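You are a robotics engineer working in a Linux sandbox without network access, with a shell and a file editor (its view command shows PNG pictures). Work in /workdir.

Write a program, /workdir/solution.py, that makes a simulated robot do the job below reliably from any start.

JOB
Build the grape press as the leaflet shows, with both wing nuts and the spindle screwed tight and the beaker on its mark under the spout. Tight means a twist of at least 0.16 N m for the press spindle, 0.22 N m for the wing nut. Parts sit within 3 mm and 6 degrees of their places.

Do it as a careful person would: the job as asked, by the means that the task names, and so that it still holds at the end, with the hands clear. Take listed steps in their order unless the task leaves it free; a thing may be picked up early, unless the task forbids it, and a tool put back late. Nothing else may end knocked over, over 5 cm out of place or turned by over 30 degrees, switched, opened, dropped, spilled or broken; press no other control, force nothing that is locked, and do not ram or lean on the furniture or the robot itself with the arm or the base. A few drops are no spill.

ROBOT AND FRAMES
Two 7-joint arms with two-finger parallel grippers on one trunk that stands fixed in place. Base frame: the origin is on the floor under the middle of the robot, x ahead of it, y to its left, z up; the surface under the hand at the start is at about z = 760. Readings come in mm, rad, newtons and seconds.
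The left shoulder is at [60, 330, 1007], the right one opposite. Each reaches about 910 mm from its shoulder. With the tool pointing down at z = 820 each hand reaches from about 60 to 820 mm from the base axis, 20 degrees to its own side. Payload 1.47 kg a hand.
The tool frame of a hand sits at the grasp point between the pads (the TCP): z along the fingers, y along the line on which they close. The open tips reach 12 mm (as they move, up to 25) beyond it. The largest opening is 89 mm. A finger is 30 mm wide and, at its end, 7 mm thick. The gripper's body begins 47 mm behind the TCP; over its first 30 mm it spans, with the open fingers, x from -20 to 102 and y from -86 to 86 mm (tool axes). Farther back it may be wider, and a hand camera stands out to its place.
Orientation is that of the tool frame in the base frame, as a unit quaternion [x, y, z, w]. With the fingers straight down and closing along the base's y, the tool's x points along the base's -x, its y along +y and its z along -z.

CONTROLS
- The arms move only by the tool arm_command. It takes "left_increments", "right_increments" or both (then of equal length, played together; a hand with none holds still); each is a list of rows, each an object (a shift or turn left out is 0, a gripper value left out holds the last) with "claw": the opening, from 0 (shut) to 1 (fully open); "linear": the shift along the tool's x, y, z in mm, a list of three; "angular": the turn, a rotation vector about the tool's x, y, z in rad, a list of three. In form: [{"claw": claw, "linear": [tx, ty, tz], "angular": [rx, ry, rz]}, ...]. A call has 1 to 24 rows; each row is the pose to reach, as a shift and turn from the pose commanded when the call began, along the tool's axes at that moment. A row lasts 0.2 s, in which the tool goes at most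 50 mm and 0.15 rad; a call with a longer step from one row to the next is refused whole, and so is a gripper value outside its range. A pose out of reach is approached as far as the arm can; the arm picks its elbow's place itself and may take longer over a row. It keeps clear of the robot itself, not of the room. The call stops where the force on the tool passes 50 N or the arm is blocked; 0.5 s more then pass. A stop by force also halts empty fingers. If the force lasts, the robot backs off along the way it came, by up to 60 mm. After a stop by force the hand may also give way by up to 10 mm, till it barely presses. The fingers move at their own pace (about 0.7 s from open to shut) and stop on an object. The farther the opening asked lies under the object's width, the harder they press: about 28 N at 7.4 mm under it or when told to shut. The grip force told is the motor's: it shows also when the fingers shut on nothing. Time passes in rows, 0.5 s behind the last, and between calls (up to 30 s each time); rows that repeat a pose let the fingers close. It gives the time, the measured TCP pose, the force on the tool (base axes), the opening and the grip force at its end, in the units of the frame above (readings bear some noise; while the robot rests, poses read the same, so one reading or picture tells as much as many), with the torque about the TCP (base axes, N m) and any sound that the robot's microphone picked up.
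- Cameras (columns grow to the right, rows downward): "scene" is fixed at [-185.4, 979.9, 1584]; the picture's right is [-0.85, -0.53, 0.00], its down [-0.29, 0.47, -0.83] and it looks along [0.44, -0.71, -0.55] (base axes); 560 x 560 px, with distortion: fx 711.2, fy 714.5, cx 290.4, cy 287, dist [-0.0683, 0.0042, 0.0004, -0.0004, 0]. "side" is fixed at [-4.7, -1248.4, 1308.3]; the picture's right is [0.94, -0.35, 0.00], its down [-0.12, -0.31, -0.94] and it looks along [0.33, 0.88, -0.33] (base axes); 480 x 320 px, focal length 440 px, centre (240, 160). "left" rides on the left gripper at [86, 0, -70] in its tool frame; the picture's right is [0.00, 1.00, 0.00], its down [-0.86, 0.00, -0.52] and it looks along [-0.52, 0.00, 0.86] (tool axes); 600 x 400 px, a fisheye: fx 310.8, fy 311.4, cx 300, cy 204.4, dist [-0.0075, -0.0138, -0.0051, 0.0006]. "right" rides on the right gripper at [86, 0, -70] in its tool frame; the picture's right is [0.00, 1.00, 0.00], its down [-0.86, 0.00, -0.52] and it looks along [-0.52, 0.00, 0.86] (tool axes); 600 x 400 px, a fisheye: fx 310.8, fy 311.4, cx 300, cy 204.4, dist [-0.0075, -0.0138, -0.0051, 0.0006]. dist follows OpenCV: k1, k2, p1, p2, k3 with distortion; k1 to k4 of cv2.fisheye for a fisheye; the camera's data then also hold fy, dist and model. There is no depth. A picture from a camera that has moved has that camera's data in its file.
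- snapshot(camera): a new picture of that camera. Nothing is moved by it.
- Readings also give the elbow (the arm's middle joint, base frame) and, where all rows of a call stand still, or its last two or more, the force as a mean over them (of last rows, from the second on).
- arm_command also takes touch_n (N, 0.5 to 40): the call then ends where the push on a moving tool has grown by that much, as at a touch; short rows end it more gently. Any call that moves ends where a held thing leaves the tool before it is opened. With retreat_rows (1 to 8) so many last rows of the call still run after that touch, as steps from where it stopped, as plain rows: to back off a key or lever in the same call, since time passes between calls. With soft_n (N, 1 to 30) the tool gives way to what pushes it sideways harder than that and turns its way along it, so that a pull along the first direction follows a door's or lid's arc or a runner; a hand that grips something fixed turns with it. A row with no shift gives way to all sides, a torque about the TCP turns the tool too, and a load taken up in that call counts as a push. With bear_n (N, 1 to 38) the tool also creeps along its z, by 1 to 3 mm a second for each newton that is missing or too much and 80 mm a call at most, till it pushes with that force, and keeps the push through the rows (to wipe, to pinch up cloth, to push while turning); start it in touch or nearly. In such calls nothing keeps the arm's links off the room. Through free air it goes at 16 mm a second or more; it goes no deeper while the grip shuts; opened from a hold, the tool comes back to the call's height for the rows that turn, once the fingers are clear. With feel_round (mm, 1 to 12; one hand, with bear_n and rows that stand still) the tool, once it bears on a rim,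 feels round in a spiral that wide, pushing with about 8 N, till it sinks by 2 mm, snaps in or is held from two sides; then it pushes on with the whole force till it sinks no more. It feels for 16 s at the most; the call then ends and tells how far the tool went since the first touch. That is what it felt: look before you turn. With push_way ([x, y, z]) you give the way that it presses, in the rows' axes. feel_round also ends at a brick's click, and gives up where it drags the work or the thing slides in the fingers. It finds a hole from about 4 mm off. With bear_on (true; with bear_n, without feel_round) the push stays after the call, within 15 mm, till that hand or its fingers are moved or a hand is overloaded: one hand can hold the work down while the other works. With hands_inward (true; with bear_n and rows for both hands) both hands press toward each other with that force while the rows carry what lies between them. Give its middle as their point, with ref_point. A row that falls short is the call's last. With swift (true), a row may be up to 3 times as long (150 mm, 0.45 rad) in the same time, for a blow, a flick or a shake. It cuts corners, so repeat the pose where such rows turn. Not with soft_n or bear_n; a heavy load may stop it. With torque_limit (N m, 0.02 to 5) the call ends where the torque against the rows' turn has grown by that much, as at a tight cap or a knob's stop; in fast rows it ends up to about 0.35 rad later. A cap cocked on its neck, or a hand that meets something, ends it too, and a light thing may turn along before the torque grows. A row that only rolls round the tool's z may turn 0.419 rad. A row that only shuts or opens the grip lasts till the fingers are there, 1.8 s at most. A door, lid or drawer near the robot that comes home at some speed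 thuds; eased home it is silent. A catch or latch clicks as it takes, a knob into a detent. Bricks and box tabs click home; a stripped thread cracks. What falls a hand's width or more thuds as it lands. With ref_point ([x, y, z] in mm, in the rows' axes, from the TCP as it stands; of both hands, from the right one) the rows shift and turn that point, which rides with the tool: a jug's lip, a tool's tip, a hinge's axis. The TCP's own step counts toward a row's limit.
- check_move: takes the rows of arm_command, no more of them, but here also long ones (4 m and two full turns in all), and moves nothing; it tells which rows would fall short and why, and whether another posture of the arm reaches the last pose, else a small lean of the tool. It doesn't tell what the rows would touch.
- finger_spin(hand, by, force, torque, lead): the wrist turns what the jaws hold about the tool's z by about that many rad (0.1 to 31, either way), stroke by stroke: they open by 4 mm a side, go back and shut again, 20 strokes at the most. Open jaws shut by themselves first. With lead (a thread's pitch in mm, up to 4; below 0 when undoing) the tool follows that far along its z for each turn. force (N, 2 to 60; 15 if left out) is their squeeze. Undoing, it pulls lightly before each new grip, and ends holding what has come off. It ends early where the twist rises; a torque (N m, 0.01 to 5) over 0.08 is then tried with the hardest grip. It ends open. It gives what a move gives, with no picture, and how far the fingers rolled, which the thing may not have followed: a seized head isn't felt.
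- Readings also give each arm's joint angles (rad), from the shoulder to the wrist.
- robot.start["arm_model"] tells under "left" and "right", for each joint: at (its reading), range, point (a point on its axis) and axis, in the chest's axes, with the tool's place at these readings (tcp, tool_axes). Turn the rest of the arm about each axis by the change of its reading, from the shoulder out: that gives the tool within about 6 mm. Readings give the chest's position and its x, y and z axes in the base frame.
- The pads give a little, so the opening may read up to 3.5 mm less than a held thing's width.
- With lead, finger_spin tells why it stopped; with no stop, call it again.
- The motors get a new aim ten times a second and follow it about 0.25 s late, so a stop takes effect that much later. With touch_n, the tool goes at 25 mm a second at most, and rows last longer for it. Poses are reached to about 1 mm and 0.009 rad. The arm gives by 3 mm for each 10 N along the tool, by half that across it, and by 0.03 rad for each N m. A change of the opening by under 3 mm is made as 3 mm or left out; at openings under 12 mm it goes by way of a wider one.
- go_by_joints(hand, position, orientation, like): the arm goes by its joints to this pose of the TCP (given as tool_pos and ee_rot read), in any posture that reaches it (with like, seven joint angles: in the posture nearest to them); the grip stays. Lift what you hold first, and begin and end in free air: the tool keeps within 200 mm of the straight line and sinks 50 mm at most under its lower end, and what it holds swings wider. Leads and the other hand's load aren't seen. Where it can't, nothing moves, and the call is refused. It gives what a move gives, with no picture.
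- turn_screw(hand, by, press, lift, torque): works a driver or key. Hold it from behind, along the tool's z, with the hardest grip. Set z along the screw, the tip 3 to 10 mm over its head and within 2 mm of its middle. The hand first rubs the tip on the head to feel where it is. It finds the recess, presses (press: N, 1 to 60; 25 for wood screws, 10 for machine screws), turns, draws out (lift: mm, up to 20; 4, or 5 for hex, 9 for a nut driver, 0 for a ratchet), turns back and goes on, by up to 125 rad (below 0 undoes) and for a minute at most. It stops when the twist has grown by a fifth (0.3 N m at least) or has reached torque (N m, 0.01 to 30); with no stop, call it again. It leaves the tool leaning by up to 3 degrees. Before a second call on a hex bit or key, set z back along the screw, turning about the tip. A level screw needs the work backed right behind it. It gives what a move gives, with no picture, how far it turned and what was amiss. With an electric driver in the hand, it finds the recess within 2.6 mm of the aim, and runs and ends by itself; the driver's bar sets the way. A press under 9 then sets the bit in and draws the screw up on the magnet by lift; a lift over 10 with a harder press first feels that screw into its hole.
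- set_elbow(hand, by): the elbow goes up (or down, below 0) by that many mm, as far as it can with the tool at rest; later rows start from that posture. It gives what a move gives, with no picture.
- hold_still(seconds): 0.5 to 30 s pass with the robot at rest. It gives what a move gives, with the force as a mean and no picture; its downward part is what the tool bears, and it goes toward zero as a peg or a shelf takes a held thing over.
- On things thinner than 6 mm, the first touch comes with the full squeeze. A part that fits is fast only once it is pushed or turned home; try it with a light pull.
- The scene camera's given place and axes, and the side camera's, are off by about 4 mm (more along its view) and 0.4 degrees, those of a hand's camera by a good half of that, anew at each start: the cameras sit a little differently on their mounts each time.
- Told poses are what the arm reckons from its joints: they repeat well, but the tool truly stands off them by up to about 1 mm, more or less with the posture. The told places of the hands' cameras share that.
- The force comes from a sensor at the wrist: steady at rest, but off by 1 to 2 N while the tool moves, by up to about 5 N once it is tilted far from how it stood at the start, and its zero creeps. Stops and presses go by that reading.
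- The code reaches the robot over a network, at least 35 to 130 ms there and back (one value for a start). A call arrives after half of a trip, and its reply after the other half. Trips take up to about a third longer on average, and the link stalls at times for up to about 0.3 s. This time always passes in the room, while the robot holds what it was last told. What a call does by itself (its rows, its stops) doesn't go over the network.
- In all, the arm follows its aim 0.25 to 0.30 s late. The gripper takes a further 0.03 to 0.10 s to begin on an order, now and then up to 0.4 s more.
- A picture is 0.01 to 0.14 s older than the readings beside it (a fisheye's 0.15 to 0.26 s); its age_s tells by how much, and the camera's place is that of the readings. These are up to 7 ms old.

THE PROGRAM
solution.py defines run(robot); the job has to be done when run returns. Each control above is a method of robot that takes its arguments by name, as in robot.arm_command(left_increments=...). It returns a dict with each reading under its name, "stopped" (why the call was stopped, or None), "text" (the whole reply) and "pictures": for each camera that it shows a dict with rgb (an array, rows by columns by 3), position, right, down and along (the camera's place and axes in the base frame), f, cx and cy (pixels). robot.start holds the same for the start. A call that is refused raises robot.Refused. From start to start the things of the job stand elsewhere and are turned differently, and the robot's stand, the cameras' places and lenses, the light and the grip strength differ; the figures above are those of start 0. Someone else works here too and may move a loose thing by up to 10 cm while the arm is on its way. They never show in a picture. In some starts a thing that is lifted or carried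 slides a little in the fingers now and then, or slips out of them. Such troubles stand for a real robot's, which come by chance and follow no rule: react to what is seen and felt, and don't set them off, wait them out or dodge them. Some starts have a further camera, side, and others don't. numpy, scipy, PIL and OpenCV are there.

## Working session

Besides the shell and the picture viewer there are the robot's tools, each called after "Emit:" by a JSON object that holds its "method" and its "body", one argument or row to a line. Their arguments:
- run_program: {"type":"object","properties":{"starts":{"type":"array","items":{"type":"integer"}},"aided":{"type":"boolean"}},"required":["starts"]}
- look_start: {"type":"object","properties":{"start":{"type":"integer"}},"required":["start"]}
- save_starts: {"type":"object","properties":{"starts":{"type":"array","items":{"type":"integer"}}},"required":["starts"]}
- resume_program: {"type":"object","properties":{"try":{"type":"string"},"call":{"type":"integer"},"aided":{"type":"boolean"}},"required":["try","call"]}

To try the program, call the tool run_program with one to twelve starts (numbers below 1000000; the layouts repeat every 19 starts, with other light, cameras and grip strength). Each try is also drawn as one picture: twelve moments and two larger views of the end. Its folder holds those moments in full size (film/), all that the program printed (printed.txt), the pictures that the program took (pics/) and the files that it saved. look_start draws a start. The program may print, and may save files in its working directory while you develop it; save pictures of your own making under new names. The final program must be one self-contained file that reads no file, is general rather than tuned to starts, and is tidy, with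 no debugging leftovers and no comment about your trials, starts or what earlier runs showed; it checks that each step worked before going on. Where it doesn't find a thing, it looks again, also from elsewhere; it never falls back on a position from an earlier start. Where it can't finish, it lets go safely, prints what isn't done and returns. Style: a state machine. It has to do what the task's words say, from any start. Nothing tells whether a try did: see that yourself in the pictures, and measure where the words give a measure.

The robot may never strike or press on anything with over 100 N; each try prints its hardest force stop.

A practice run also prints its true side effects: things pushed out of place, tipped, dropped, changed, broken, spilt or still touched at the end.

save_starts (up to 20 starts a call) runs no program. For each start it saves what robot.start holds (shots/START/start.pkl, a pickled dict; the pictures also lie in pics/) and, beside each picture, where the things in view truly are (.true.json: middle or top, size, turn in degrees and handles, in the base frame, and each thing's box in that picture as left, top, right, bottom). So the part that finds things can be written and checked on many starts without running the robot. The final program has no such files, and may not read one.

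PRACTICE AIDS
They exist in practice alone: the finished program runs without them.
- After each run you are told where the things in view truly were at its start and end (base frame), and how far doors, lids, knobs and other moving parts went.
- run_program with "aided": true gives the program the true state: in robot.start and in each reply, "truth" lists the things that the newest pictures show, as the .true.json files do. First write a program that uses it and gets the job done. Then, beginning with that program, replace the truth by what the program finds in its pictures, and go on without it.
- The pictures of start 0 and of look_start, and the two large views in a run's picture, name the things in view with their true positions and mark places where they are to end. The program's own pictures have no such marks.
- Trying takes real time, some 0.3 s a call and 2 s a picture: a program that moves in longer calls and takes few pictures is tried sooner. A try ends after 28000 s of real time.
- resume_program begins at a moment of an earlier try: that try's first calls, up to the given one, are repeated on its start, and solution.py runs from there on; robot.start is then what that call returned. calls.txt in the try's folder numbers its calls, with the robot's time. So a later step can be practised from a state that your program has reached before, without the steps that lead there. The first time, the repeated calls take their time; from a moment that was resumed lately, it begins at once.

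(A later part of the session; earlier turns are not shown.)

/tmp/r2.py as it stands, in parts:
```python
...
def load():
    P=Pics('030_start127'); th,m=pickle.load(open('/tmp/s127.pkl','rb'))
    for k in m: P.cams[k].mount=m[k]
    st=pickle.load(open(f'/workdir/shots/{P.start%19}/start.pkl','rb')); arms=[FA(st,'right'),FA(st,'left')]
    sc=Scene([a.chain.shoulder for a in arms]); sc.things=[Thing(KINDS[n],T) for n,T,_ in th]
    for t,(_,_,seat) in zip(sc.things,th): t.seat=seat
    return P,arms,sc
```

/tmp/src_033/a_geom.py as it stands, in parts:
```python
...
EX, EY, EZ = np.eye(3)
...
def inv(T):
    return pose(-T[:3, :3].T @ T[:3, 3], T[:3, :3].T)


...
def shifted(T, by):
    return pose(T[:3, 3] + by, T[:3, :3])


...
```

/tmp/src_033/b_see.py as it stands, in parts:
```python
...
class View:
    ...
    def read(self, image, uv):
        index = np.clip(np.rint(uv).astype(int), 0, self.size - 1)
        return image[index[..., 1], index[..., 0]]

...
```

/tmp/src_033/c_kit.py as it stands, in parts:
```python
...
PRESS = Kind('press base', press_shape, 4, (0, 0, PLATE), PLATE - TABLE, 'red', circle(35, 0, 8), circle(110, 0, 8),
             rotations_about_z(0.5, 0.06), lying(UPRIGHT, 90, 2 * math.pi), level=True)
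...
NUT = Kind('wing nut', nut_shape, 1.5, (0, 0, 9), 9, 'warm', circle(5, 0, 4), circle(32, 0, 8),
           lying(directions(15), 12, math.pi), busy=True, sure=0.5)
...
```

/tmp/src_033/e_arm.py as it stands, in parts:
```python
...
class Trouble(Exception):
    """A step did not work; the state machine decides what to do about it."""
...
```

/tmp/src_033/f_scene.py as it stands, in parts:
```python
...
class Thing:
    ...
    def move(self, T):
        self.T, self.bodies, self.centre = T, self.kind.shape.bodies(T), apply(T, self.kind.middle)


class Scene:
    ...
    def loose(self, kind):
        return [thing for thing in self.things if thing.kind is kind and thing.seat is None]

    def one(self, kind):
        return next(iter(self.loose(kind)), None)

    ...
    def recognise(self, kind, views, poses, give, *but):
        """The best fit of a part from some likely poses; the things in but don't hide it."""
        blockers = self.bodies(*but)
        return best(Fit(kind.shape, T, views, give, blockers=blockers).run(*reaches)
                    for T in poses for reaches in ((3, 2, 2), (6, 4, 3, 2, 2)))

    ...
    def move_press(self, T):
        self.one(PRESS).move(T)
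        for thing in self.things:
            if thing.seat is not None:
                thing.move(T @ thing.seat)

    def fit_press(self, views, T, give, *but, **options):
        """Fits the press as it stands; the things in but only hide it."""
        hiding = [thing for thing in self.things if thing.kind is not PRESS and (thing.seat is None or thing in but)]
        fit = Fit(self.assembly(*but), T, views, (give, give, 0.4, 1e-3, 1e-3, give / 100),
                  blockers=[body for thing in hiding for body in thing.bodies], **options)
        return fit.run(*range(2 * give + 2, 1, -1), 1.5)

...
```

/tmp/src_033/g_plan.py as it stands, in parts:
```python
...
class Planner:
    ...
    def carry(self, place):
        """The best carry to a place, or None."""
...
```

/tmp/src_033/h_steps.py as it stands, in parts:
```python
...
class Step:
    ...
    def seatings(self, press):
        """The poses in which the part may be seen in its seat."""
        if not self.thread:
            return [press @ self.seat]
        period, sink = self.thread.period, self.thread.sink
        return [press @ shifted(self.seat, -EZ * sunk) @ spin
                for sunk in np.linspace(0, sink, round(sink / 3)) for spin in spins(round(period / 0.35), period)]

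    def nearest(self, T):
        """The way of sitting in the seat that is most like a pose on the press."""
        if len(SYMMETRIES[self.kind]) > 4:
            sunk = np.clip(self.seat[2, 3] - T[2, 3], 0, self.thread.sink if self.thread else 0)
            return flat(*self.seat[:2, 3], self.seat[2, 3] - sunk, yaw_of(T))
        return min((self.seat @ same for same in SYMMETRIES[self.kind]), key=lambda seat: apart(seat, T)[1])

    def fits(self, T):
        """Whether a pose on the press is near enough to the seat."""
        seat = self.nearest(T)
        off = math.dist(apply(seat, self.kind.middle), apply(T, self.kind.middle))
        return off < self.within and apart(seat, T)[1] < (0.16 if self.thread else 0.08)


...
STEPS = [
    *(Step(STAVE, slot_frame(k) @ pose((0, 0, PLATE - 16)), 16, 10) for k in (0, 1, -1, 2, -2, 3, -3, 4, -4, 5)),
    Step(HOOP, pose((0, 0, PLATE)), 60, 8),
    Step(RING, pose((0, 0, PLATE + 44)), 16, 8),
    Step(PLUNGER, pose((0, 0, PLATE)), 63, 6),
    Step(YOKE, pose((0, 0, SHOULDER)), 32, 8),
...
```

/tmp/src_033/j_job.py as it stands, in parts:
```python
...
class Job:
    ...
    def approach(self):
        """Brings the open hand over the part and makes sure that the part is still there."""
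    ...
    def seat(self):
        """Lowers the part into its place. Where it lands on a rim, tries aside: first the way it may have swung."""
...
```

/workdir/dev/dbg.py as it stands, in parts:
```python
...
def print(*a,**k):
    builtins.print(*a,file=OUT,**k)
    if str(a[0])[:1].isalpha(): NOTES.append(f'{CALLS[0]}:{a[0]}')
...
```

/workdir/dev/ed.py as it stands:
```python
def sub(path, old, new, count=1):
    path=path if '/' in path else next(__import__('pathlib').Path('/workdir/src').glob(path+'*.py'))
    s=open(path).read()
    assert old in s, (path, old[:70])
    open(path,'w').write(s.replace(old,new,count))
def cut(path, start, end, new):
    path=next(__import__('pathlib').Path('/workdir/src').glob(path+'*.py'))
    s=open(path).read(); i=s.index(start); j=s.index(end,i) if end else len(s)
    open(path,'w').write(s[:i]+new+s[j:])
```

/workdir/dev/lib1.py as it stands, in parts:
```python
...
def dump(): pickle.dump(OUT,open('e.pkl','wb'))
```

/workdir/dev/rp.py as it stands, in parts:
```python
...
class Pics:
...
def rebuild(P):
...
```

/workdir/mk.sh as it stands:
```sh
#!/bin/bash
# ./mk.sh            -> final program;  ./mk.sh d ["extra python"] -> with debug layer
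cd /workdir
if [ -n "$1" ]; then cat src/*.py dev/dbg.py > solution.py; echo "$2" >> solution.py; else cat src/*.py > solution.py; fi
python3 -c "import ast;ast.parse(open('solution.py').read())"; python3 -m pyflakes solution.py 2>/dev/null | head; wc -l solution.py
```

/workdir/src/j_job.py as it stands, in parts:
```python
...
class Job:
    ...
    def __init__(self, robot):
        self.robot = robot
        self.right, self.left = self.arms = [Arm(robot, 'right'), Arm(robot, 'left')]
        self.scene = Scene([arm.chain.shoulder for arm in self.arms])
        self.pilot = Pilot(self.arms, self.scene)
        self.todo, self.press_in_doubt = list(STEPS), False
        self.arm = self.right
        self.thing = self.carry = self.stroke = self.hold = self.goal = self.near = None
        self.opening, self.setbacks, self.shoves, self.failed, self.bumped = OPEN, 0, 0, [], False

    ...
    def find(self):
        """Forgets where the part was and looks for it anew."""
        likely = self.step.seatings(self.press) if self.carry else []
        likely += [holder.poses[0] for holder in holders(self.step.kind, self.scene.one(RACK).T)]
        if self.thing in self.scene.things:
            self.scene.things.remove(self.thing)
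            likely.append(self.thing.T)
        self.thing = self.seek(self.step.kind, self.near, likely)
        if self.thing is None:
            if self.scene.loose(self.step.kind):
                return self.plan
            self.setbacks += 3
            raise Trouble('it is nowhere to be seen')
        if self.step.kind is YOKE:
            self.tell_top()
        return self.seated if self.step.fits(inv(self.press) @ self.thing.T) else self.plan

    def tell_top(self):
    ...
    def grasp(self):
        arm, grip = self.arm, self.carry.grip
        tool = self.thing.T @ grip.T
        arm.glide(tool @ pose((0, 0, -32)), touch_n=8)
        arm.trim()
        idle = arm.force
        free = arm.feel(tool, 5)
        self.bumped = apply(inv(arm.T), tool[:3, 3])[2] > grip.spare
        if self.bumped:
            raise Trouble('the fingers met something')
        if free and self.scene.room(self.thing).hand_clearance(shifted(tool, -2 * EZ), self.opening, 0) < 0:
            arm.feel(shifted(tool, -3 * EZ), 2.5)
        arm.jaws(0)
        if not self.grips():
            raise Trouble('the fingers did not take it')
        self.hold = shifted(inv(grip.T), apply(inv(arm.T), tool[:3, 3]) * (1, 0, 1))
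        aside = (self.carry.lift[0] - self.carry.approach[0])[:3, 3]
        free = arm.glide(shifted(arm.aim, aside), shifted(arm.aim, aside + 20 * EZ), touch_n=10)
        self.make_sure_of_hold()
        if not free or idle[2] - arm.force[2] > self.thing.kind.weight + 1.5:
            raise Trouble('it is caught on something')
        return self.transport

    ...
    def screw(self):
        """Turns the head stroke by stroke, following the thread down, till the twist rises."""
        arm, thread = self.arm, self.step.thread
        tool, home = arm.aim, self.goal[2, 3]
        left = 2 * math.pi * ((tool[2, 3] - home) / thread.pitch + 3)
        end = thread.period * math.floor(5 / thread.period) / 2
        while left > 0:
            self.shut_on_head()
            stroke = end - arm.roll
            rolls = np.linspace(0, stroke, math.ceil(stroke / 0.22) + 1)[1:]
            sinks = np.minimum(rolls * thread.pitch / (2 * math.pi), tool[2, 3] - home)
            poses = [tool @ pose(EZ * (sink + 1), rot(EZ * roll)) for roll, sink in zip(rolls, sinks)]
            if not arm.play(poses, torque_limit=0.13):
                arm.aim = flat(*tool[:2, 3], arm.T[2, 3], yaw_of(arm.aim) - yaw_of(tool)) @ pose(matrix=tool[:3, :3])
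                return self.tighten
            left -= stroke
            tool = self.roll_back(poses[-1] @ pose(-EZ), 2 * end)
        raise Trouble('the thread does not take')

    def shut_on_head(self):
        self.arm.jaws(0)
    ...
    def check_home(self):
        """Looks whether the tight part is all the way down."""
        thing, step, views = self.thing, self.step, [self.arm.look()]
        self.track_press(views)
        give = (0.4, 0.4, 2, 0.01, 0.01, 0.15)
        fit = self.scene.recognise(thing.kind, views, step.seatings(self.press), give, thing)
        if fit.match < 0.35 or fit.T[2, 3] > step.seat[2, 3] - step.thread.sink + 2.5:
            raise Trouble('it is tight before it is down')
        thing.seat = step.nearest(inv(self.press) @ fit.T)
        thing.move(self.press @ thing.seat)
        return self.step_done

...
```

```bash
cd /workdir && cat /tmp/ck.py; cat dev/dbg.py; cat src/f_scene.py
```

```text
exec(open('/workdir/dev/rp.py').read())
for s,call,todo,state in ((130,420,5,'find'),(127,430,9,'next_step')):
    th,m=pickle.load(open(f'/tmp/s{s}.pkl','rb')); st=pickle.load(open(f'/workdir/shots/{s%19}/start.pkl','rb'))
    d=dict(state=state,things=[t for t in th if not(s==130 and t[0]=='yoke')],thing=None,todo=todo,arm='right',near=np.array([375,200,BOARD]),opening=40,goal=None,phase=1.0,active=['right'],
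           arms={k:(v,None) for k,v in m.items()},start={k:st[k] for k in ('arm_model','chest position','chest axes')})
    pickle.dump(dict(ck={call:d}),open(f'/workdir/runs/030_start{s}/log.pkl','wb'))


# ---- DEBUG
import pickle, time, os, glob
np.set_printoptions(suppress=True,precision=2,linewidth=200,legacy='1.25')
TRUTH=[None]; SAMPLES=[]; COLLECT=False; LOG=[]; TRACE=[]; FITS=[]; CALLS=[0]; NOW=[0.0]; CK={}
import builtins
OUT=open('log.txt','w',buffering=1); NOTES=[]
def print(*a,**k):
    builtins.print(*a,file=OUT,**k)
    if str(a[0])[:1].isalpha(): NOTES.append(f'{CALLS[0]}:{a[0]}')
def show(T): return np.r_[T[:3,3],np.degrees([yaw_of(T),tilt_of(T)])].round(1)
def diff(A,B): return np.r_[A[:3,3]-B[:3,3],np.degrees(rotvec(A@inv(B)))].round(1)
_vinit=View.__init__
def _vi(self,picture,camera,tool,gap):
    _vinit(self,picture,camera,tool,gap); self.n=len(LOG)
    LOG.append(dict(picture=dict(picture,rgb=cv2.imencode('.png',np.asarray(picture['rgb']))[1]),tool=tool,gap=gap,camera=camera,call=CALLS[0],truth=TRUTH[0]))
View.__init__=_vi
def note(tag,fit,T0,name=''):
    FITS.append((tag,name,[v.n for v in fit.views],T0,fit.T))
    print(f'    {tag} {name} v{[v.n for v in fit.views]} m{fit.match:.2f} e{fit.evidence:.0f} d{diff(fit.T,T0)}')
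def wrapm(cls,name,f):
    old=getattr(cls,name); setattr(cls,name,lambda self,*a,**k:f(old,self,*a,**k))
def _refit(old,self,thing,*a,**k):
    f=old(self,thing,*a,**k)
    if len(f.views)==1: note('refit',f,thing.T,thing.kind.name)
    return f
wrapm(Scene,'refit',_refit)
def _rec(old,self,kind,views,poses,*a,**k):
    f=old(self,kind,views,poses,*a,**k); note('rec',f,min(poses,key=lambda T:np.dot(apart(T,f.T),(1,20))),kind.name); return f
wrapm(Scene,'recognise',_rec)
def _fp(old,self,views,T,*a,**k):
    f=old(self,views,T,*a,**k); note('press',f,T,'press base')
    if k.get('camera'): print('    mount',diff(k['camera'].mount,MOUNT),show(f.T))
    return f
wrapm(Scene,'fit_press',_fp)
def _sc(old,self,kind,views,*a):
    t=time.process_time(); f=old(self,kind,views,*a)
    if f: FITS.append(('closely',kind.name,[v.n for v in views],f.T,f.T))
    print(f'    closely {kind.name} v{[v.n for v in views]} {time.process_time()-t:.1f}s',f and (round(f.match,2),round(f.evidence),apply(f.T,kind.middle).round(1),f.T[:3,2].round(2))); return f
wrapm(Scene,'search_closely',_sc)
def _rv(old,self,views):
    b={t:t.T for t in self.things}; g=old(self,views)
    for t in g: print('    gone',t.kind.name,t.centre.round(0))
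    for t in b:
        if t.kind.level and t.T is not b[t]: print('    tray moved',diff(t.T,b[t]))
    return g
wrapm(Scene,'review',_rv)
def _search(old,self,kind,views,*a,**k):
    t=time.process_time(); r=old(self,kind,views,*a,**k)
    for x in r: FITS.append(('search',kind.name,[v.n for v in views],x.T,x.T))
    print(f'    search {kind.name} v{[v.n for v in views]} {k} {time.process_time()-t:.1f}s',[(x.centre.round(1),x.T[:3,2].round(2),round(math.degrees(yaw_of(x.T)))) for x in r]); return r
wrapm(Scene,'search',_search)
_fih=fit_in_hand
def fit_in_hand(kind,hold,view):
    f=_fih(kind,hold,view); FITS.append(('hand',kind.name,[view.n],view.tool@hold,f.T))
    H=inv(view.tool)@f.T; print(f'    hand {kind.name} v{view.n} m{f.match:.2f} d{diff(H,hold)}'); return f
def _take(old,self,reply,*a):
    r=old(self,reply,*a); NOW[0]=reply['time']
    extra=[l[:150] for l in reply['text'].split('\n') if l and not l.startswith(('left_','right_','chest','time')) and 'allow a turn' not in l and 'as much as was asked' not in l and 'amount asked' not in l]
    if extra and CALLS[0]: print('    !',CALLS[0],extra)
    return r
wrapm(Arm,'take',_take)
def _feel(old,self,target,*a):
    r=old(self,target,*a); print(f'    feel {"free" if r else "touch"} {diff(self.T,target)[:3]} F{self.force}'); return r
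wrapm(Arm,'feel',_feel)
def _play(old,self,poses,gap=None,**k):
    r=old(self,poses,gap,**k)
    if 'torque_limit' in k: print(f'    stroke {r} z{self.T[2,3]:.1f} roll {self.roll:.2f} F{self.force} M{self.moment[2]:.2f} gap{self.gap}')
    elif len(poses)==3 and poses[0] is poses[1]: print(f'{self.moment[2]:.2f}',end=' ')
    elif gap==0: print(f'    shut {self.gap} F{self.force}')
    return r
wrapm(Arm,'play',_play)
class Counted:
    def __init__(s,robot): s.r=robot; s.Refused=robot.Refused; s.start=robot.start
    def __getattr__(s,n):
        if n.startswith('__') or n=='r': raise AttributeError(n)
        f=getattr(s.r,n)
        def g(**k):
            CALLS[0]+=1
            try: r=f(**k)
            except s.Refused as e:
                print('    refused',CALLS[0],n,str(e)[:80]); TRACE.append((CALLS[0],n,k,None)); raise
            if n=='snapshot': TRUTH[0]=r.get('truth')
            TRACE.append((CALLS[0],n,{a:(b[-1],len(b)) if a.endswith('increments') else b for a,b in k.items()},{a:b for a,b in r.items() if a not in('pictures','truth','text')})); return r
        return g
KINDS={k.name:k for k in (PRESS,LEAFLET,RACK,MAT,STAVE,YOKE,PLUNGER,SPINDLE,RING,HOOP,BEAKER,NUT)}
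def freeze(job,state):
    th=job.scene.things
    return dict(state=state,things=[(t.kind.name,t.T,t.seat) for t in th],thing=th.index(job.thing) if job.thing in th else None,
                todo=len(job.todo),arm=job.arm.name,near=job.near,opening=job.opening,goal=job.goal,phase=job.pilot.phase,active=[a.name for a in job.pilot.active],
                arms={a.name:(a.camera.mount.copy(),a.aim) for a in job.arms},start={k:job.robot.start[k] for k in ('arm_model','chest position','chest axes')})
def thaw(job,d):
    job.scene.things[:]=[Thing(KINDS[n],T) for n,T,_ in d['things']]
    for t,(_,_,seat) in zip(job.scene.things,d['things']): t.seat=seat
    job.thing=None if d['thing'] is None else job.scene.things[d['thing']]
    job.todo=STEPS[len(STEPS)-d['todo']:]; by={a.name:a for a in job.arms}
    job.arm=by[d['arm']]; job.near,job.opening,job.goal,job.pilot.phase=d['near'],d['opening'],d['goal'],d['phase']; job.pilot.active=[by[n] for n in d['active']]
    for n,(m,aim) in d['arms'].items(): by[n].camera=Camera(STEADY); by[n].camera.mount=m; by[n].aim=by[n].T if aim is None else aim
STATES='shove survey_anew find_press_again find_press survey_mat survey_rack next_step find plan approach grasp transport align seat release check seated take_head screw tighten screw_on check_home recover give_up finish'.split()
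def trace(name):
    old=getattr(Job,name)
    def f(self):
        if name=='next_step' and STOP is not None and len(STEPS)-len(self.todo)>=STOP: return None
        if name in('survey_mat','survey_rack','next_step','find','plan','take_head','check'): CK[CALLS[0]]=freeze(self,name)
        print(f'[{CALLS[0]} t{NOW[0]:.0f} r{time.time()-T0:.0f}] {name}',f'=== {len(STEPS)-len(self.todo)} {self.step.kind.name}' if name=='next_step' else '')
        r=old(self)
        if name=='plan' and r==self.approach:
            c=self.carry; print('    %s w%.0f c%.2f/%.2f %.0f>%.0f'%(c.arm.name,c.grip.width,c.cost,c.grip.cost,np.degrees(lean(c.thing.T@c.grip.T)),np.degrees(lean(c.goal@c.grip.T))),'final' if c.place.final else 'PERCH',c.thing.centre.round(0))
        if name=='check' and self.thing: print('    off',diff(inv(self.press)@self.thing.T,self.step.nearest(inv(self.press)@self.thing.T)))
        return r
    f.__name__=name; setattr(Job,name,f)
for _n in STATES:
    if hasattr(Job,_n): trace(_n)
def judge(robot,job):
    tr={}
    for cam in ('scene','right','left'):
        for t in robot.snapshot(camera=cam).get('truth',[]): tr[t['name'],tuple(t['centre'])]=t
    tr=list(tr.values()); b=[t for t in tr if t['name']=='grape press base'][0]
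    a=math.radians(b['yaw']+90); a=a+np.clip(yaw_of(job.press)-a,-.0087,.0087)
    c=[np.array(b['centre'][:2])+30*np.array([math.cos(a),math.sin(a)])]
    st=[t['centre'][:2] for t in tr if 'stave' in t['name']]
    if len(st)==10 and math.dist(np.mean(st,0),c[0])<2: c+=[np.mean(st,0)]*2
    P=flat(*np.mean(c,0),0,a); out=[]; worst=0
    for t in tr:
        p=apply(inv(P),t['centre']); n=t['name'].split()[-1]
        if n=='stave': worst=max(worst,min(math.dist(p,apply(s.seat,(0,0,38))) for s in STEPS[:10]))
        elif n!='base':
            g=dict(hoop=(0,0,842),ring=(0,0,887.5),plunger=(0,0,872),yoke=(0,0,941),beaker=(-118,0,790)).get(n)
            if g: d=p-g; out.append('%s %.1f,%.1f,%.1f'%(n,*d)+(' %.0fd'%wrap(t['yaw']-b['yaw'],180) if n in('hoop','ring') else ''))
    print(f'TRUE staves({len(st)}) {worst:.1f}; '+'; '.join(sorted(out)))
DROP=None; DROPPED=set(); RNG=[None]
def _tr(old,self):
    n=len(STEPS)-len(self.todo); rng=RNG[0]
    if DROP and n not in DROPPED:
        DROPPED.add(n)
        if rng.random()<DROP.get(self.step.kind.name,0):
            arm,c=self.arm,self.carry; u=rng.random()
            (first,start),*stops=self.pilot.route(arm,c.lower[-1],c.q_place,load_balls(arm.gap,self.thing.kind,self.hold),self.scene.room(self.thing))
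            if u<0.35: arm.glide(between(arm.aim,first,0.3+0.7*rng.random()))
            elif u<0.85 and np.abs(stops[0][1]-start)[:6].max()<1.5: arm.glide(first); arm.swing(start+(stops[0][1]-start)*rng.random())
            else: old(self)
            print('DROP',self.step.kind.name,'u%.2f'%u,apply(inv(self.press),arm.T[:3,3]).round(0)); arm.jaws(arm.gap+6); arm.jaws(0)
            if not self.grips(): raise Trouble('injected')
    return old(self)
def _gu(old,self):
    if not DROP or len(self.todo)<2 or self.step.kind is YOKE: return old(self)
    print('SKIPPED',self.step.kind.name)
    with contextlib.suppress(Trouble): self.free_hand()
    if self.thing in self.scene.things: self.thing.seat=inv(self.press)@self.thing.T
    return self.step_done
def named(name,f):
    old=getattr(Job,name)
    def g(self): return f(old,self)
    g.__name__=name; setattr(Job,name,g)
LYING=[]
def _rc(old,self):
    if not COLLECT: return old(self)
    kind=self.step.kind; self.setbacks=0
    with contextlib.suppress(Trouble): self.free_hand()
    self.hold=None
    if self.thing in self.scene.things: self.scene.things.remove(self.thing)
    self.robot.snapshot(camera='scene'); tr=list(TRUTH[0]); A=self.pilot.look_at(self.near,200+kind.radius,CLOSE_UP); B=[]; aim=None
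    for v in A: tr+=LOG[v.n]['truth']
    new=[t for t in tr if t['name'].split()[-1]==kind.name.split()[-1] and all(math.dist(t['centre'],c)>14 for c in LYING+[x.centre for x in self.scene.things if x.kind is kind])]
    if new and new[0]['centre'][2]>700:
        LYING.append(new[0]['centre']); aim=np.array([*(new[0]['centre'][:2]+RNG[0].uniform(-70,70,2)),BOARD]); B=self.pilot.look_at(aim,200+kind.radius,CLOSE_UP)
    print('SAMPLE',kind.name,new and new[0]['centre'],self.near.round(0))
    SAMPLES.append(dict(kind=kind.name,near=self.near,A=[v.n for v in A],aim=aim,B=[v.n for v in B],true=new and new[0],ck=freeze(self,'find')))
    return self.step_done
named('recover',_rc); named('transport',_tr); named('give_up',_gu)
RESUME=None; STOP=None; T0=time.time()
def run(robot):
    robot=Counted(robot); state=None
    if RESUME:
        d=pickle.load(open(f'/workdir/runs/{RESUME[0]}/log.pkl','rb'))['ck'][RESUME[1]]; CALLS[0]=RESUME[1]
        robot.start={**robot.start,**d['start']}
        if 'left_tool_pos' not in robot.start: robot.start={**robot.r.hold_still(seconds=0.5),**d['start']}; CALLS[0]+=1
    job=Job(robot); RNG[0]=np.random.default_rng(int(np.asarray(robot.r.start['pictures']['scene']['rgb']).sum()) if 'scene' in robot.r.start.get('pictures',{}) else 1)
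    if RESUME: thaw(job,d); state=getattr(job,d['state'])
    try:
        job.run(state)
        if 'truth' in robot.start: judge(robot,job)
    finally:
        pickle.dump(dict(views=[dict(v,camera=None,mount=v['camera'].mount,cam=id(v['camera'])) for v in LOG],fits=FITS,ck=CK,trace=TRACE,samples=SAMPLES),open('log.pkl','wb'))
        print(f'END calls {CALLS[0]} t{NOW[0]:.0f} real {time.time()-T0:.0f} cpu {time.process_time():.0f} left {len(job.todo)}'); builtins.print(' | '.join([n[:40] for n in NOTES[:-3] if 'SKIP' in n]+NOTES[-3:]))


# ---------------------------------------------------------------- what stands where

# The poses on the rack of a stave that has tipped over in its rail.
TIPPED = np.array([pose((x, y + 38, BOARD + 14), rot(EX * math.pi / 2)) for x in RAILS for y in span(119, 7)])


class Thing:
    """A thing whose pose is known. A part that is in its place has a seat: that pose on the press."""

    def __init__(self, kind, T):
        self.kind, self.seat = kind, None
        self.move(T)

    def move(self, T):
        self.T, self.bodies, self.centre = T, self.kind.shape.bodies(T), apply(T, self.kind.middle)


class Scene:
    def __init__(self, shoulders):
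        self.things = []
        self.fixtures = [block(-500, 1500, -1500, 1500, TABLE - 100, TABLE)]
        self.fixtures += [drum(75, TABLE, 1080).at(pose((*shoulder[:2], 0))) for shoulder in shoulders]

    def loose(self, kind):
        return [thing for thing in self.things if thing.kind is kind and thing.seat is None]

    def one(self, kind):
        return next(iter(self.loose(kind)), None)

    def note(self, kind, T):
        self.things.append(Thing(kind, T))
        return self.things[-1]

    def is_new(self, kind, T):
        return all(math.dist(apply(T, kind.middle), other.centre) > 12 for other in self.things if other.kind is kind)

    def bodies(self, *but):
        return [body for thing in self.things if thing not in but for body in thing.bodies]

    def fences(self):
        """What lies beyond the trays isn't known, so the hands keep high there."""
        if not self.one(LEAFLET):
            return [block(150, 1500, -1500, 1500, TABLE, 1030)]
        if not self.one(RACK):
            return [block(-300, 900, 150, 1200, TABLE, 900).at(self.one(PRESS).T)]
        return [fence.at(self.one(RACK).T) for fence in (block(-100, 900, 215, 900, TABLE, 930),
                                                         block(185, 900, 85, 900, TABLE, 810))]

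    def table_edge(self):
        """A wall along the table's front edge, a little before the trays."""
        return block(-400, -175, -1500, 1500, TABLE, 900).at(self.one(MAT).T)

    def room(self, *but, fenced=True):
        return Room(self.fixtures + self.bodies(*but) + (self.fences() if fenced else []))

    def unexplained(self, view):
        """A picture without the edges of the things that are known."""
        points, pieces = [], []
        for thing in self.things:
            rows = thing.kind.shape.seen_from(apply(inv(thing.T), view.pose[:3, 3]))
            rows = rows[view.shows(apply(thing.T, rows[:, :3]), self.bodies(thing))]
            points.append(apply(thing.T, rows[:, :3]))
            pieces.append(rows[:, 3:6] @ thing.T[:3, :3].T * thing.kind.shape.step)
        return view.besides(np.vstack(points), np.vstack(pieces))

    def settled(self, kind, fit):
        """A part's fit, set level on the ground if the pictures allow that; None if it floats or sinks in."""
        room, fit = self.room(fenced=False), by_lugs(kind, fit) if kind.lugs else fit
        ceiling = apply(fit.T, kind.corners)[:, 2].max() + 10
        if tilt_of(fit.T) < 0.15:
            T = flat(*apply(fit.T, kind.middle)[:2], 0, yaw_of(fit.T))
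            ground = room.ground(apply(T, kind.corners * 0.8)[:, :2], ceiling)
            T[2, 3] = np.percentile(ground, 80) - kind.corners[:, 2].min()
            if abs(T[2, 3] - fit.T[2, 3]) < 12:
                level = Fit(kind.shape, T, fit.views, LEVEL, blockers=fit.blockers).run(5, 4, 3, 2)
                if level.match > fit.match - 0.13:
                    return level
        middle = np.array([[*apply(fit.T, kind.middle), 0]])
        if abs(room.clearance(placed(kind.balls, fit.T), 9) - 0.5) > 6 or room.clearance(middle, 2) < 2:
            return None
        corners = apply(fit.T, kind.corners)
        gaps = corners[:, 2] - room.ground(corners[:, :2], ceiling)
        gap = gaps[gaps > -2.5].min(initial=9)
        if gap < 2.5:
            give = (3, 3, 0.15, 0.1, 0.1, 0.1)
            return Fit(kind.shape, shifted(fit.T, -gap * EZ), fit.views, give, blockers=fit.blockers).run(2, 2)
        return fit

    def places(self, centre, half, step, heights):
        """Points at some heights over whatever a part may lie on, in the square round a place."""
        xy, room = centre[:2] + grid(span(half, step), span(half, step)), self.room(fenced=False)
        xy = xy[self.one(LEAFLET).bodies[0].distance(np.column_stack([xy, np.full(len(xy), BOARD)])) > 1]
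        floors = np.unique(np.vstack([np.column_stack([xy, room.ground(xy, ceiling)])
                                      for ceiling in (800, 900, np.inf)]), axis=0)
        return np.vstack([floors + EZ * height for height in heights])

    def search(self, kind, views, centre, half, wanted=1, count=5):
        """Looks in the square round a place for things of a kind that lie as usual. Notes and gives them."""
        if kind.level:
            places = np.array([*centre[:2], TABLE + kind.height]) + grid(span(half, 12), span(half, 12), [0])
        else:
            places = self.places(centre, half, 5, [kind.height])
        found = []
        for fit in self.telling(kind, guess(kind, views, places, count, self.bodies())):
            if len(found) < wanted and (fit := fit if kind.level else self.settled(kind, fit)):
                found.append(self.note(kind, fit.T))
        return found

    def search_closely(self, kind, views, centre, half):
        """The fit of a part that is not yet known and may lie any way round in the square about a place; or None."""
        bare, blockers = [self.unexplained(view) for view in views], self.bodies()
        thinnest = np.abs(kind.corners - kind.middle).max(0).min()
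        heights = np.arange(min(thinnest, 20), min(kind.radius + 10, 70), 5 * kind.coarse)
        fits = guess(kind, bare, self.places(centre, half, 5, [kind.height]), 5, blockers)
        fits += comb(kind, bare, self.places(centre, half, 2.8 * kind.coarse, heights), blockers)
        for T in self.one(RACK).T @ TIPPED if kind is STAVE else ():
            if math.dist(apply(T, kind.middle), centre) < half:
                fit = Fit(kind.shape, T, bare, IN_RAIL, blockers=blockers).run(4, 3, 2)
                fits += [Fit(kind.shape, fit.T, views, IN_RAIL, blockers=blockers).run(2)] if fit.weakest > 0.2 else []
        return next(self.telling(kind, fits), None)

    def telling(self, kind, fits):
        """Those of some fits that show a new thing, the clearest first."""
        for fit in sorted(fits, key=lambda fit: -fit.evidence):
            if kind.shown_by(fit) and self.is_new(kind, fit.T):
                yield fit

    def review(self, views):
        """Follows the trays and the loose parts that some pictures show. Forgets and gives those that are gone."""
        parts = [thing for thing in self.things if thing.seat is None and not thing.kind.level]
        for tray in (self.one(RACK), self.one(MAT)):
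            fit = self.refit(tray, views, LEVEL, 5, 4, 3, 2)
            if fit.length > 1500 and fit.match < 0.55:
                fit = best([fit, *spot(tray.kind, views, tray.centre, tray.kind.usual @ tray.T[:3, :3], fit.blockers)])
            change = fit.T @ inv(tray.T)
            if fit.length > 1500 and fit.match > 0.6 and np.dot(apart(fit.T, tray.T), (1, 100)) > 3:
                board = tray.bodies[0]
                riders = [part for part in parts if board.distance(np.array([*part.centre[:2], BOARD - 5])) < 0]
                for thing in (tray, *riders):
                    thing.move(change @ thing.T)
        fits = [self.refit(part, views, (1.5, 1.5, 0.5, 0.01, 0.01, 0.05), 4, 3, 2) for part in parts]
        gone = [part for part, fit in zip(parts, fits) if fit.length > 5 * part.kind.radius and fit.match < 0.47]
        self.things = [thing for thing in self.things if thing not in gone]
        return gone

    def refit(self, thing, views, give, *reaches, **options):
        return Fit(thing.kind.shape, thing.T, views, give, blockers=self.bodies(thing), **options).run(*reaches)

    def recognise(self, kind, views, poses, give, *but):
        """The best fit of a part from some likely poses; the things in but don't hide it."""
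        blockers = self.bodies(*but)
        return best(Fit(kind.shape, T, views, give, blockers=blockers).run(*reaches)
                    for T in poses for reaches in ((3, 2, 2), (6, 4, 3, 2, 2)))

    def assembly(self, *but):
        """The shape of the press with the parts that are in their places."""
        shape = Shape(PRESS.shape.step).join(PRESS.shape)
        for thing in self.things:
            if thing.seat is not None and thing not in but:
                shape.join(thing.kind.rough, thing.seat)
        return shape

    def move_press(self, T):
        self.one(PRESS).move(T)
        for thing in self.things:
            if thing.seat is not None:
                thing.move(T @ thing.seat)

    def fit_press(self, views, T, give, *but, **options):
        """Fits the press as it stands; the things in but only hide it."""
        hiding = [thing for thing in self.things if thing.kind is not PRESS and (thing.seat is None or thing in but)]
        fit = Fit(self.assembly(*but), T, views, (give, give, 0.4, 1e-3, 1e-3, give / 100),
                  blockers=[body for thing in hiding for body in thing.bodies], **options)
        return fit.run(*range(2 * give + 2, 1, -1), 1.5)

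    def search_press(self, views, *but):
        """The best fit of the press, with what is built on it, where it stood or up to 12 cm from there."""
        press, built = self.one(PRESS), copy.copy(PRESS)
        fits = [self.fit_press(views, press.T, 5, *but)]
        built.shape = built.rough = self.assembly(*but)
        for aside in grid(span(80, 80), span(80, 80), [0]) if fits[0].match < 0.6 else ():
            for fit in spot(built, views, press.centre + aside, PRESS.usual @ press.T[:3, :3]):
                fits.append(self.fit_press(views, fit.T, 5, *but))
        return best(fits)

    def find_staves(self, views):
        """Notes a stave at each place in the rails that isn't seen to be empty."""
        rack = self.one(RACK).T
        poses = [rack @ pose((x, y, BOARD)) for x in RAILS for y in span(104, 52)]
        for stave in [self.note(STAVE, T) for T in poses if self.is_new(STAVE, T)]:
            fit = self.refit(stave, views, IN_RAIL, 6, 4, 3, 2)
            stave.move(fit.T)
            if fit.evidence < -25:
                self.things.remove(stave)
```

```bash
cd /workdir && export OPENBLAS_NUM_THREADS=1 && python3 - <<'E'
exec(open('/workdir/dev/ed.py').read())
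sub('j_','''        self.todo, self.press_in_doubt = list(STEPS), False
''','''        self.todo, self.press_in_doubt, self.thread_in_doubt = list(STEPS), False, False
''')
sub('j_','''        return self.seated if self.step.fits(inv(self.press) @ self.thing.T) else self.plan
''','''        return self.seated if self.step.fits(inv(self.press) @ self.thing.T) and not self.thread_in_doubt else self.plan
''')
sub('j_','''        aside = (self.carry.lift[0] - self.carry.approach[0])[:3, 3]
''','''        self.thread_in_doubt = False
        aside = (self.carry.lift[0] - self.carry.approach[0])[:3, 3]
''')
sub('j_','''        raise Trouble('the thread does not take')

''','''        raise self.doubt_thread('the thread does not take')

    def doubt_thread(self, complaint):
        """A trouble after which the part is lifted out, if it will come, and put in anew."""
        self.thread_in_doubt = True
        return Trouble(complaint)

''')
sub('j_','''            raise Trouble('it is tight before it is down')
''','''            raise self.doubt_thread('it is tight before it is down')
''')
E
cat > /tmp/ck139.py <<'E'
exec(open('/workdir/dev/rp.py').read())
P=Pics('033_start139'); arms,sc=rebuild(P); pr=sc.one(PRESS).T
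for step in STEPS[:17]:
    th=min(sc.loose(step.kind),key=lambda t:math.dist(t.centre,pr[:3,3])); th.seat=step.seat
    if step.thread: th.seat=shifted(step.seat,-EZ*step.thread.sink)
    th.move(pr@th.seat)
sp=th; v=[P(i,63) for i in (122,123,124)]
for n in [t for t in sc.things if t.kind is NUT]:
    st=[s for s in STEPS if s.kind is NUT and abs(s.seat[1,3]-n.seat[1,3])<1][0]
    f=sc.recognise(NUT,v,st.seatings(pr),(1,1,2,0.01,0.01,0.15),n); n.seat=st.nearest(inv(pr)@f.T); n.move(pr@n.seat); print('nut',f.match,n.seat[:3,3])
f=sc.fit_press(v,pr,2,sp); sc.move_press(f.T); sp.seat=None
st=pickle.load(open(f'/workdir/shots/{139%19}/start.pkl','rb'))
d=dict(state='find',things=[(t.kind.name,t.T,t.seat) for t in sc.things],thing=sc.things.index(sp),todo=2,arm='left',near=sp.centre,opening=63,goal=None,phase=1.0,active=['left'],
       arms={k:(c.mount,None) for k,c in P.cams.items()},start={k:st[k] for k in ('arm_model','chest position','chest axes')})
pickle.dump(dict(ck={950:d}),open('/workdir/runs/033_start139/log.pkl','wb'))
E
timeout -s INT 500 python3 /tmp/ck139.py && ./mk.sh d "RESUME=('033_start139',950)"; awk 'length>120' src/*.py
```

```text
nut 0.5786474948964809 [   0. -100.  950.]
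nut 0.6653200809494505 [  0. 100. 950.]
2616 solution.py
```

Emit:
{"method": "resume_program", "body": {
  "try": "033_start139",
  "call": 950,
  "aided": true
}}

```text
start 139: the program ran to its end; ended at 3252 s after 982 calls; force stops 0; side effects: none; picture: runs/034_start139/film.png
truly, at the start (base frame, mm): grape press base middle [485.0, -52.0, 862.0], turned -91.0 degrees; oak stave middle [378.0, 324.0, 808.0], turned -90.0 degrees; oak stave middle [378.0, 272.0, 808.0], turned -90.0 degrees; oak stave middle [378.0, 220.0, 808.0], turned -90.0 degrees; oak stave middle [378.0, 168.0, 808.0], turned -90.0 degrees; oak stave middle [378.0, 116.0, 808.0], turned -90.0 degrees; oak stave middle [433.0, 324.0, 808.0], turned -90.0 degrees; oak stave middle [433.0, 272.0, 808.0], turned -90.0 degrees; oak stave middle [433.0, 220.0, 808.0], turned -90.0 degrees; oak stave middle [433.0, 168.0, 808.0], turned -90.0 degrees; oak stave middle [433.0, 116.0, 808.0], turned -90.0 degrees; pressing plunger middle [622.0, 332.0, 808.0], turned 174.0 degrees; press yoke middle [493.0, 220.0, 779.0], turned -90.0 degrees; lower hoop middle [425.0, -322.0, 778.0], turned -90.0 degrees; top ring middle [581.0, -322.0, 779.0], turned -90.0 degrees; juice beaker middle [588.0, -461.0, 790.0], turned -90.0 degrees
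truly, at the end (base frame, mm): grape press base middle [485.0, -52.0, 862.0], turned -91.0 degrees; oak stave middle [459.0, -52.0, 856.0], turned 89.0 degrees; oak stave middle [471.0, -19.0, 856.0], turned -127.0 degrees; oak stave middle [498.0, 1.0, 856.0], turned 17.0 degrees; oak stave middle [534.0, 0.0, 856.0], turned -19.0 degrees; oak stave middle [561.0, -20.0, 856.0], turned -55.0 degrees; oak stave middle [469.0, -84.0, 856.0], turned 125.0 degrees; oak stave middle [497.0, -105.0, 856.0], turned 161.0 degrees; oak stave middle [532.0, -105.0, 856.0], turned 17.0 degrees; oak stave middle [560.0, -86.0, 856.0], turned 53.0 degrees; oak stave middle [571.0, -53.0, 856.0], turned -92.0 degrees; pressing plunger middle [516.0, -51.0, 872.0], turned 170.0 degrees; press yoke middle [515.0, -53.0, 941.0], turned 89.0 degrees; lower hoop middle [515.0, -52.0, 842.0], turned 179.0 degrees; top ring middle [515.0, -51.0, 887.0], turned 178.0 degrees; juice beaker middle [588.0, -460.0, 790.0], turned -90.0 degrees
1929:Not done: | 1932:TRUE staves(10) 1.4; beaker 200.4,-405.7,0.0; hoop -0.1,0.4,0.0 -90d; plunger 0.8,1.5,0.0; ring -0.2,1.4,-0.5 89d; yoke -0.1,-0.6,0.0 | 1932:END calls 1932 t3252 real 2466 cpu 70 left 2
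```

```bash
cd /workdir; sed -n 1,150p runs/034_start139/log.txt | cut -c1-170
```

```text
[950 t1606 r960] find 
    tray moved [ 1.   2.8 -0.1  0.  -0.   0.5]
    rec spindle v[0, 1, 2] m0.75 e179 d[-1.2 -1.1 -1.  -1.  -2.5 19.6]
[960 t1618 r969] seated 
[960 t1618 r969] take_head 
    press press base v[3] m0.58 e600 d[-1.2 -0.4 -0.4  0.   0.  -0. ]
    refit spindle v[3] m0.82 e74 d[-0.2 -0.7 -0.1  0.8 -0.3  0.7]
    feel free [ 0.2  0.1 -1.2] F[0.2 0.3 0.1]
[967 t1629 r976] screw 
    shut 51.2 F[0.  0.3 0.2]
    stroke True z981.7 roll 1.92 F[-1.9  0.7  0.4] M-0.03 gap51.2
    shut 51.7 F[ 0.1  0.5 -0.2]
    stroke True z983.0 roll 1.93 F[-0.7 -0.1  2.6] M-0.01 gap51.7
    shut 51.7 F[0.1 0.6 0.5]
    stroke True z983.4 roll 1.93 F[ 0.1 -1.   4.1] M-0.01 gap51.7
    shut 51.7 F[0.2 1.  0. ]
    stroke True z983.0 roll 1.93 F[-1.2  1.   3.4] M-0.02 gap51.7
spindle, screw: the thread does not take
[983 t1670 r1019] recover 
[985 t1672 r1020] find 
    rec spindle v[4, 5, 6] m0.69 e147 d[-0.  -0.7 -0.5 -1.4 -2.7  0.4]
[995 t1684 r1029] plan 
    left w52 c0.15/0.05 3>0 final [515. -52. 970.]
[995 t1684 r1030] approach 
    rec spindle v[7] m0.61 e38 d[ 0.7  0.7 -0.2  0.   0.  -0. ]
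[999 t1689 r1032] grasp 
    feel free [-0.3  0.2 -0.7] F[0.  0.2 0.2]
    shut 51.2 F[0.  0.  0.7]
[1004 t1697 r1038] transport 
[1005 t1699 r1040] align 
    hand spindle v8 m0.57 d[-0.2  0.2 -0.3 -1.8  1.5  0.2]
    press press base v[8] m0.56 e565 d[-0.4 -0.  -0.2 -0.   0.  -0. ]
[1007 t1700 r1042] seat 
    feel free [ 0.2 -0.9  1.5] F[ 2.1 -3.1  0.1]
[1011 t1706 r1048] release 
[1013 t1709 r1050] check 
    press press base v[9] m0.55 e532 d[-0.3 -1.1 -0.2 -0.   0.  -0.1]
    rec spindle v[9] m0.16 e-38 d[-0.9 -0.7  0.5 -0.  -1.   1.6]
    press press base v[10, 11, 12] m0.59 e2251 d[ 0.3 -0.2  0.2 -0.  -0.   0.1]
    rec spindle v[10, 11, 12] m0.65 e131 d[-0.  -0.4 -9.  -0.9 -3.7  1.2]
    off [ 0.2 -1.4  0.  -1.2 -4.1 -0. ]
[1025 t1722 r1060] seated 
[1025 t1722 r1060] take_head 
    press press base v[13] m0.59 e647 d[-0.3 -0.  -0.1  0.   0.  -0.1]
    refit spindle v[13] m0.75 e63 d[-0.4 -0.4 -2.   1.  -0.5  1. ]
    feel free [ 0.4 -0.3 -1. ] F[ 0.1  0.4 -0.1]
[1032 t1730 r1065] screw 
    shut 51.7 F[0.1 0.6 0.2]
    stroke True z982.8 roll 1.95 F[-2.   1.2  4.5] M-0.03 gap51.7
    shut 51.7 F[ 0.2  0.4 -0.1]
    stroke True z983.0 roll 1.93 F[-0.5  0.5  3.6] M-0.03 gap51.7
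    shut 51.7 F[0.2 0.5 0.2]
    stroke True z983.2 roll 1.94 F[ 1.9 -0.1  2.8] M-0.01 gap51.7
    shut 51.7 F[0.1 0.3 0.2]
    stroke True z983.3 roll 1.93 F[-0.4 -0.3  3.2] M-0.01 gap51.7
    shut 51.2 F[ 0.1  0.4 -0.1]
    stroke True z983.4 roll 1.93 F[ 1.9 -0.2  3.1] M-0.02 gap51.2
spindle, screw: the thread does not take
[1052 t1780 r1119] recover 
[1054 t1782 r1120] find 
    rec spindle v[14, 15, 16] m0.78 e195 d[ 0.4 -0.4  0.1  0.3 -5.  -0.2]
[1064 t1792 r1128] plan 
    left w52 c0.69/0.10 5>0 final [515. -52. 971.]
[1064 t1792 r1128] approach 
    rec spindle v[17] m0.56 e30 d[-0.1  0.3 -0.2  0.   0.  -0. ]
[1068 t1799 r1132] grasp 
    feel free [-0.5  1.   0. ] F[0.3 0.8 0.3]
    shut 51.7 F[0.3 0.4 2.6]
[1073 t1806 r1137] transport 
[1074 t1809 r1139] align 
    hand spindle v18 m0.68 d[-0.4  0.3 -0.4 -1.1  4.3  0.1]
    press press base v[18] m0.54 e528 d[-0.3  0.3 -0.1 -0.   0.  -0. ]
[1076 t1810 r1141] seat 
    feel free [ 0.4 -0.2  0.7] F[ 2.  -0.4  0.2]
[1080 t1816 r1146] release 
[1082 t1818 r1147] check 
    press press base v[19] m0.55 e529 d[-0.2 -0.4  0.1 -0.   0.   0. ]
    rec spindle v[19] m0.12 e-44 d[-0.2 -0.1  0.9  0.2 -0.7  0.5]
    press press base v[20, 21, 22] m0.59 e2260 d[ 0.5 -0.1  0.1  0.  -0.   0.1]
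    rec spindle v[20, 21, 22] m0.74 e174 d[ -0.7  -2.2 -10.2   0.6  -0.5  -1.9]
    off [-0.  -2.3  0.   0.3 -0.7  0. ]
[1094 t1832 r1158] seated 
[1094 t1832 r1158] take_head 
    press press base v[23] m0.61 e679 d[ 0.   0.4 -0.   0.1  0.  -0. ]
    refit spindle v[23] m0.75 e62 d[-0.1 -1.1  0.1  1.4 -0.3 -0.1]
    feel free [-0.2  0.6 -0.4] F[0.3 0.3 0.5]
[1101 t1840 r1164] screw 
    shut 51.2 F[0.4 0.5 0. ]
    stroke True z983.1 roll 1.94 F[-3.   1.3  3.5] M0.00 gap51.2
    shut 51.7 F[0.1 0.7 0.2]
    stroke True z983.8 roll 1.93 F[-0.3  0.7  3.1] M0.00 gap51.7
    shut 51.7 F[0.2 0.4 0.6]
    stroke True z983.7 roll 1.93 F[-0.3  0.3  3.3] M0.00 gap51.7
    shut 51.7 F[-0.1  0.8 -0.1]
    stroke True z984.0 roll 1.93 F[0.5 0.1 3.3] M-0.01 gap51.7
    shut 51.7 F[0.3 0.4 0. ]
    stroke True z983.8 roll 1.93 F[-1.2 -0.4  2.9] M0.01 gap51.7
spindle, screw: the thread does not take
[1121 t1891 r1213] recover 
[1123 t1894 r1214] find_press_again 
    press press base v[24, 25, 26] m0.57 e2031 d[ 0.5  0.2  0.2 -0.  -0.1  0. ]
    press press base v[24, 25, 26] m0.57 e2041 d[ 0.9 -0.1  0.2 -0.  -0.1 -0. ]
[1133 t1905 r1229] find 
    rec spindle v[27, 28, 29] m0.67 e141 d[ 0.2 -1.4 -0.4  0.4 -3.6  1.1]
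[1142 t1922 r1240] plan 
    right w52 c0.98/0.09 4>0 final [515. -53. 970.]
[1142 t1922 r1240] approach 
    rec spindle v[30] m0.58 e34 d[ 0.2 -0.6 -0.2  0.   0.  -0. ]
[1149 t1935 r1248] grasp 
    feel free [ 0.5 -0.2 -0.1] F[0.4 0.4 0.2]
    shut 51.7 F[0.4 0.6 0.1]
[1154 t1943 r1253] transport 
[1155 t1945 r1255] align 
    hand spindle v31 m0.68 d[-0.8  0.1 -0.2 -1.1  3.1  1. ]
    press press base v[31] m0.59 e686 d[-0.  -0.1 -0.3  0.   0.  -0.4]
[1157 t1946 r1257] seat 
    feel free [ 0.3 -0.8  0.1] F[ 2.  -1.4 -0.7]
[1161 t1952 r1262] release 
[1163 t1955 r1264] check 
    press press base v[32] m0.60 e677 d[ 0.4 -0.3 -0.2 -0.  -0.  -0. ]
    rec spindle v[32] m0.15 e-40 d[ 0.3 -0.3 -0.4  0.7 -0.1  0.7]
    press press base v[33, 34, 35] m0.63 e2627 d[-0.9 -0.3 -0.  -0.   0.   0.1]
    rec spindle v[33, 34, 35] m0.76 e180 d[-1.4 -1.4 -9.2  2.1 -0.1 -1.4]
    off [-0.6 -2.1  0.   2.1 -0.3  0. ]
[1175 t1969 r1275] seated 
[1175 t1969 r1275] take_head 
    press press base v[36] m0.62 e725 d[ 0.6 -0.3 -0.2  0.  -0.  -0.1]
    refit spindle v[36] m0.85 e80 d[-0.7 -1.  -0.4  1.  -0.1  0.8]
    feel free [-0.1  0.4 -0.5] F[0.4 0.4 0. ]
[1181 t1980 r1280] screw 
    shut 51.2 F[ 0.3  0.6 -0.2]
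    stroke True z983.0 roll 2.06 F[0.2 0.2 3.6] M0.02 gap51.2
    shut 51.7 F[0.4 0.6 0.1]
    stroke True z983.3 roll 2.05 F[0.5 0.4 3.3] M0.02 gap51.7
    shut 51.7 F[ 0.4  0.5 -0.2]
    stroke True z983.5 roll 2.05 F[1.  0.6 3. ] M0.02 gap51.7
    shut 51.7 F[ 0.3  0.6 -0.1]
    stroke True z983.3 roll 2.05 F[1.1 0.8 2.7] M0.02 gap51.7
    shut 51.7 F[-0.2  0.3  0.2]
    stroke True z983.5 roll 2.05 F[ 0.1 -1.4  3.4] M0.02 gap51.7
spindle, screw: the thread does not take
[1201 t2031 r1332] recover 
[1203 t2033 r1333] find 
    tray moved [-2.2 -0.8 -0.1  0.   0.  -0.4]
    rec spindle v[37, 38, 39] m0.73 e168 d[-1.1 -1.1  0.7  2.4 -1.4 -7.7]
[1213 t2045 r1343] plan 
    right w52 c0.20/0.05 3>0 final [514. -54. 971.]
[1213 t2045 r1343] approach 
    rec spindle v[40] m0.88 e85 d[ 0.6 -0.2  0.4 -0.   0.  -0. ]
[1217 t2053 r1347] grasp 
```

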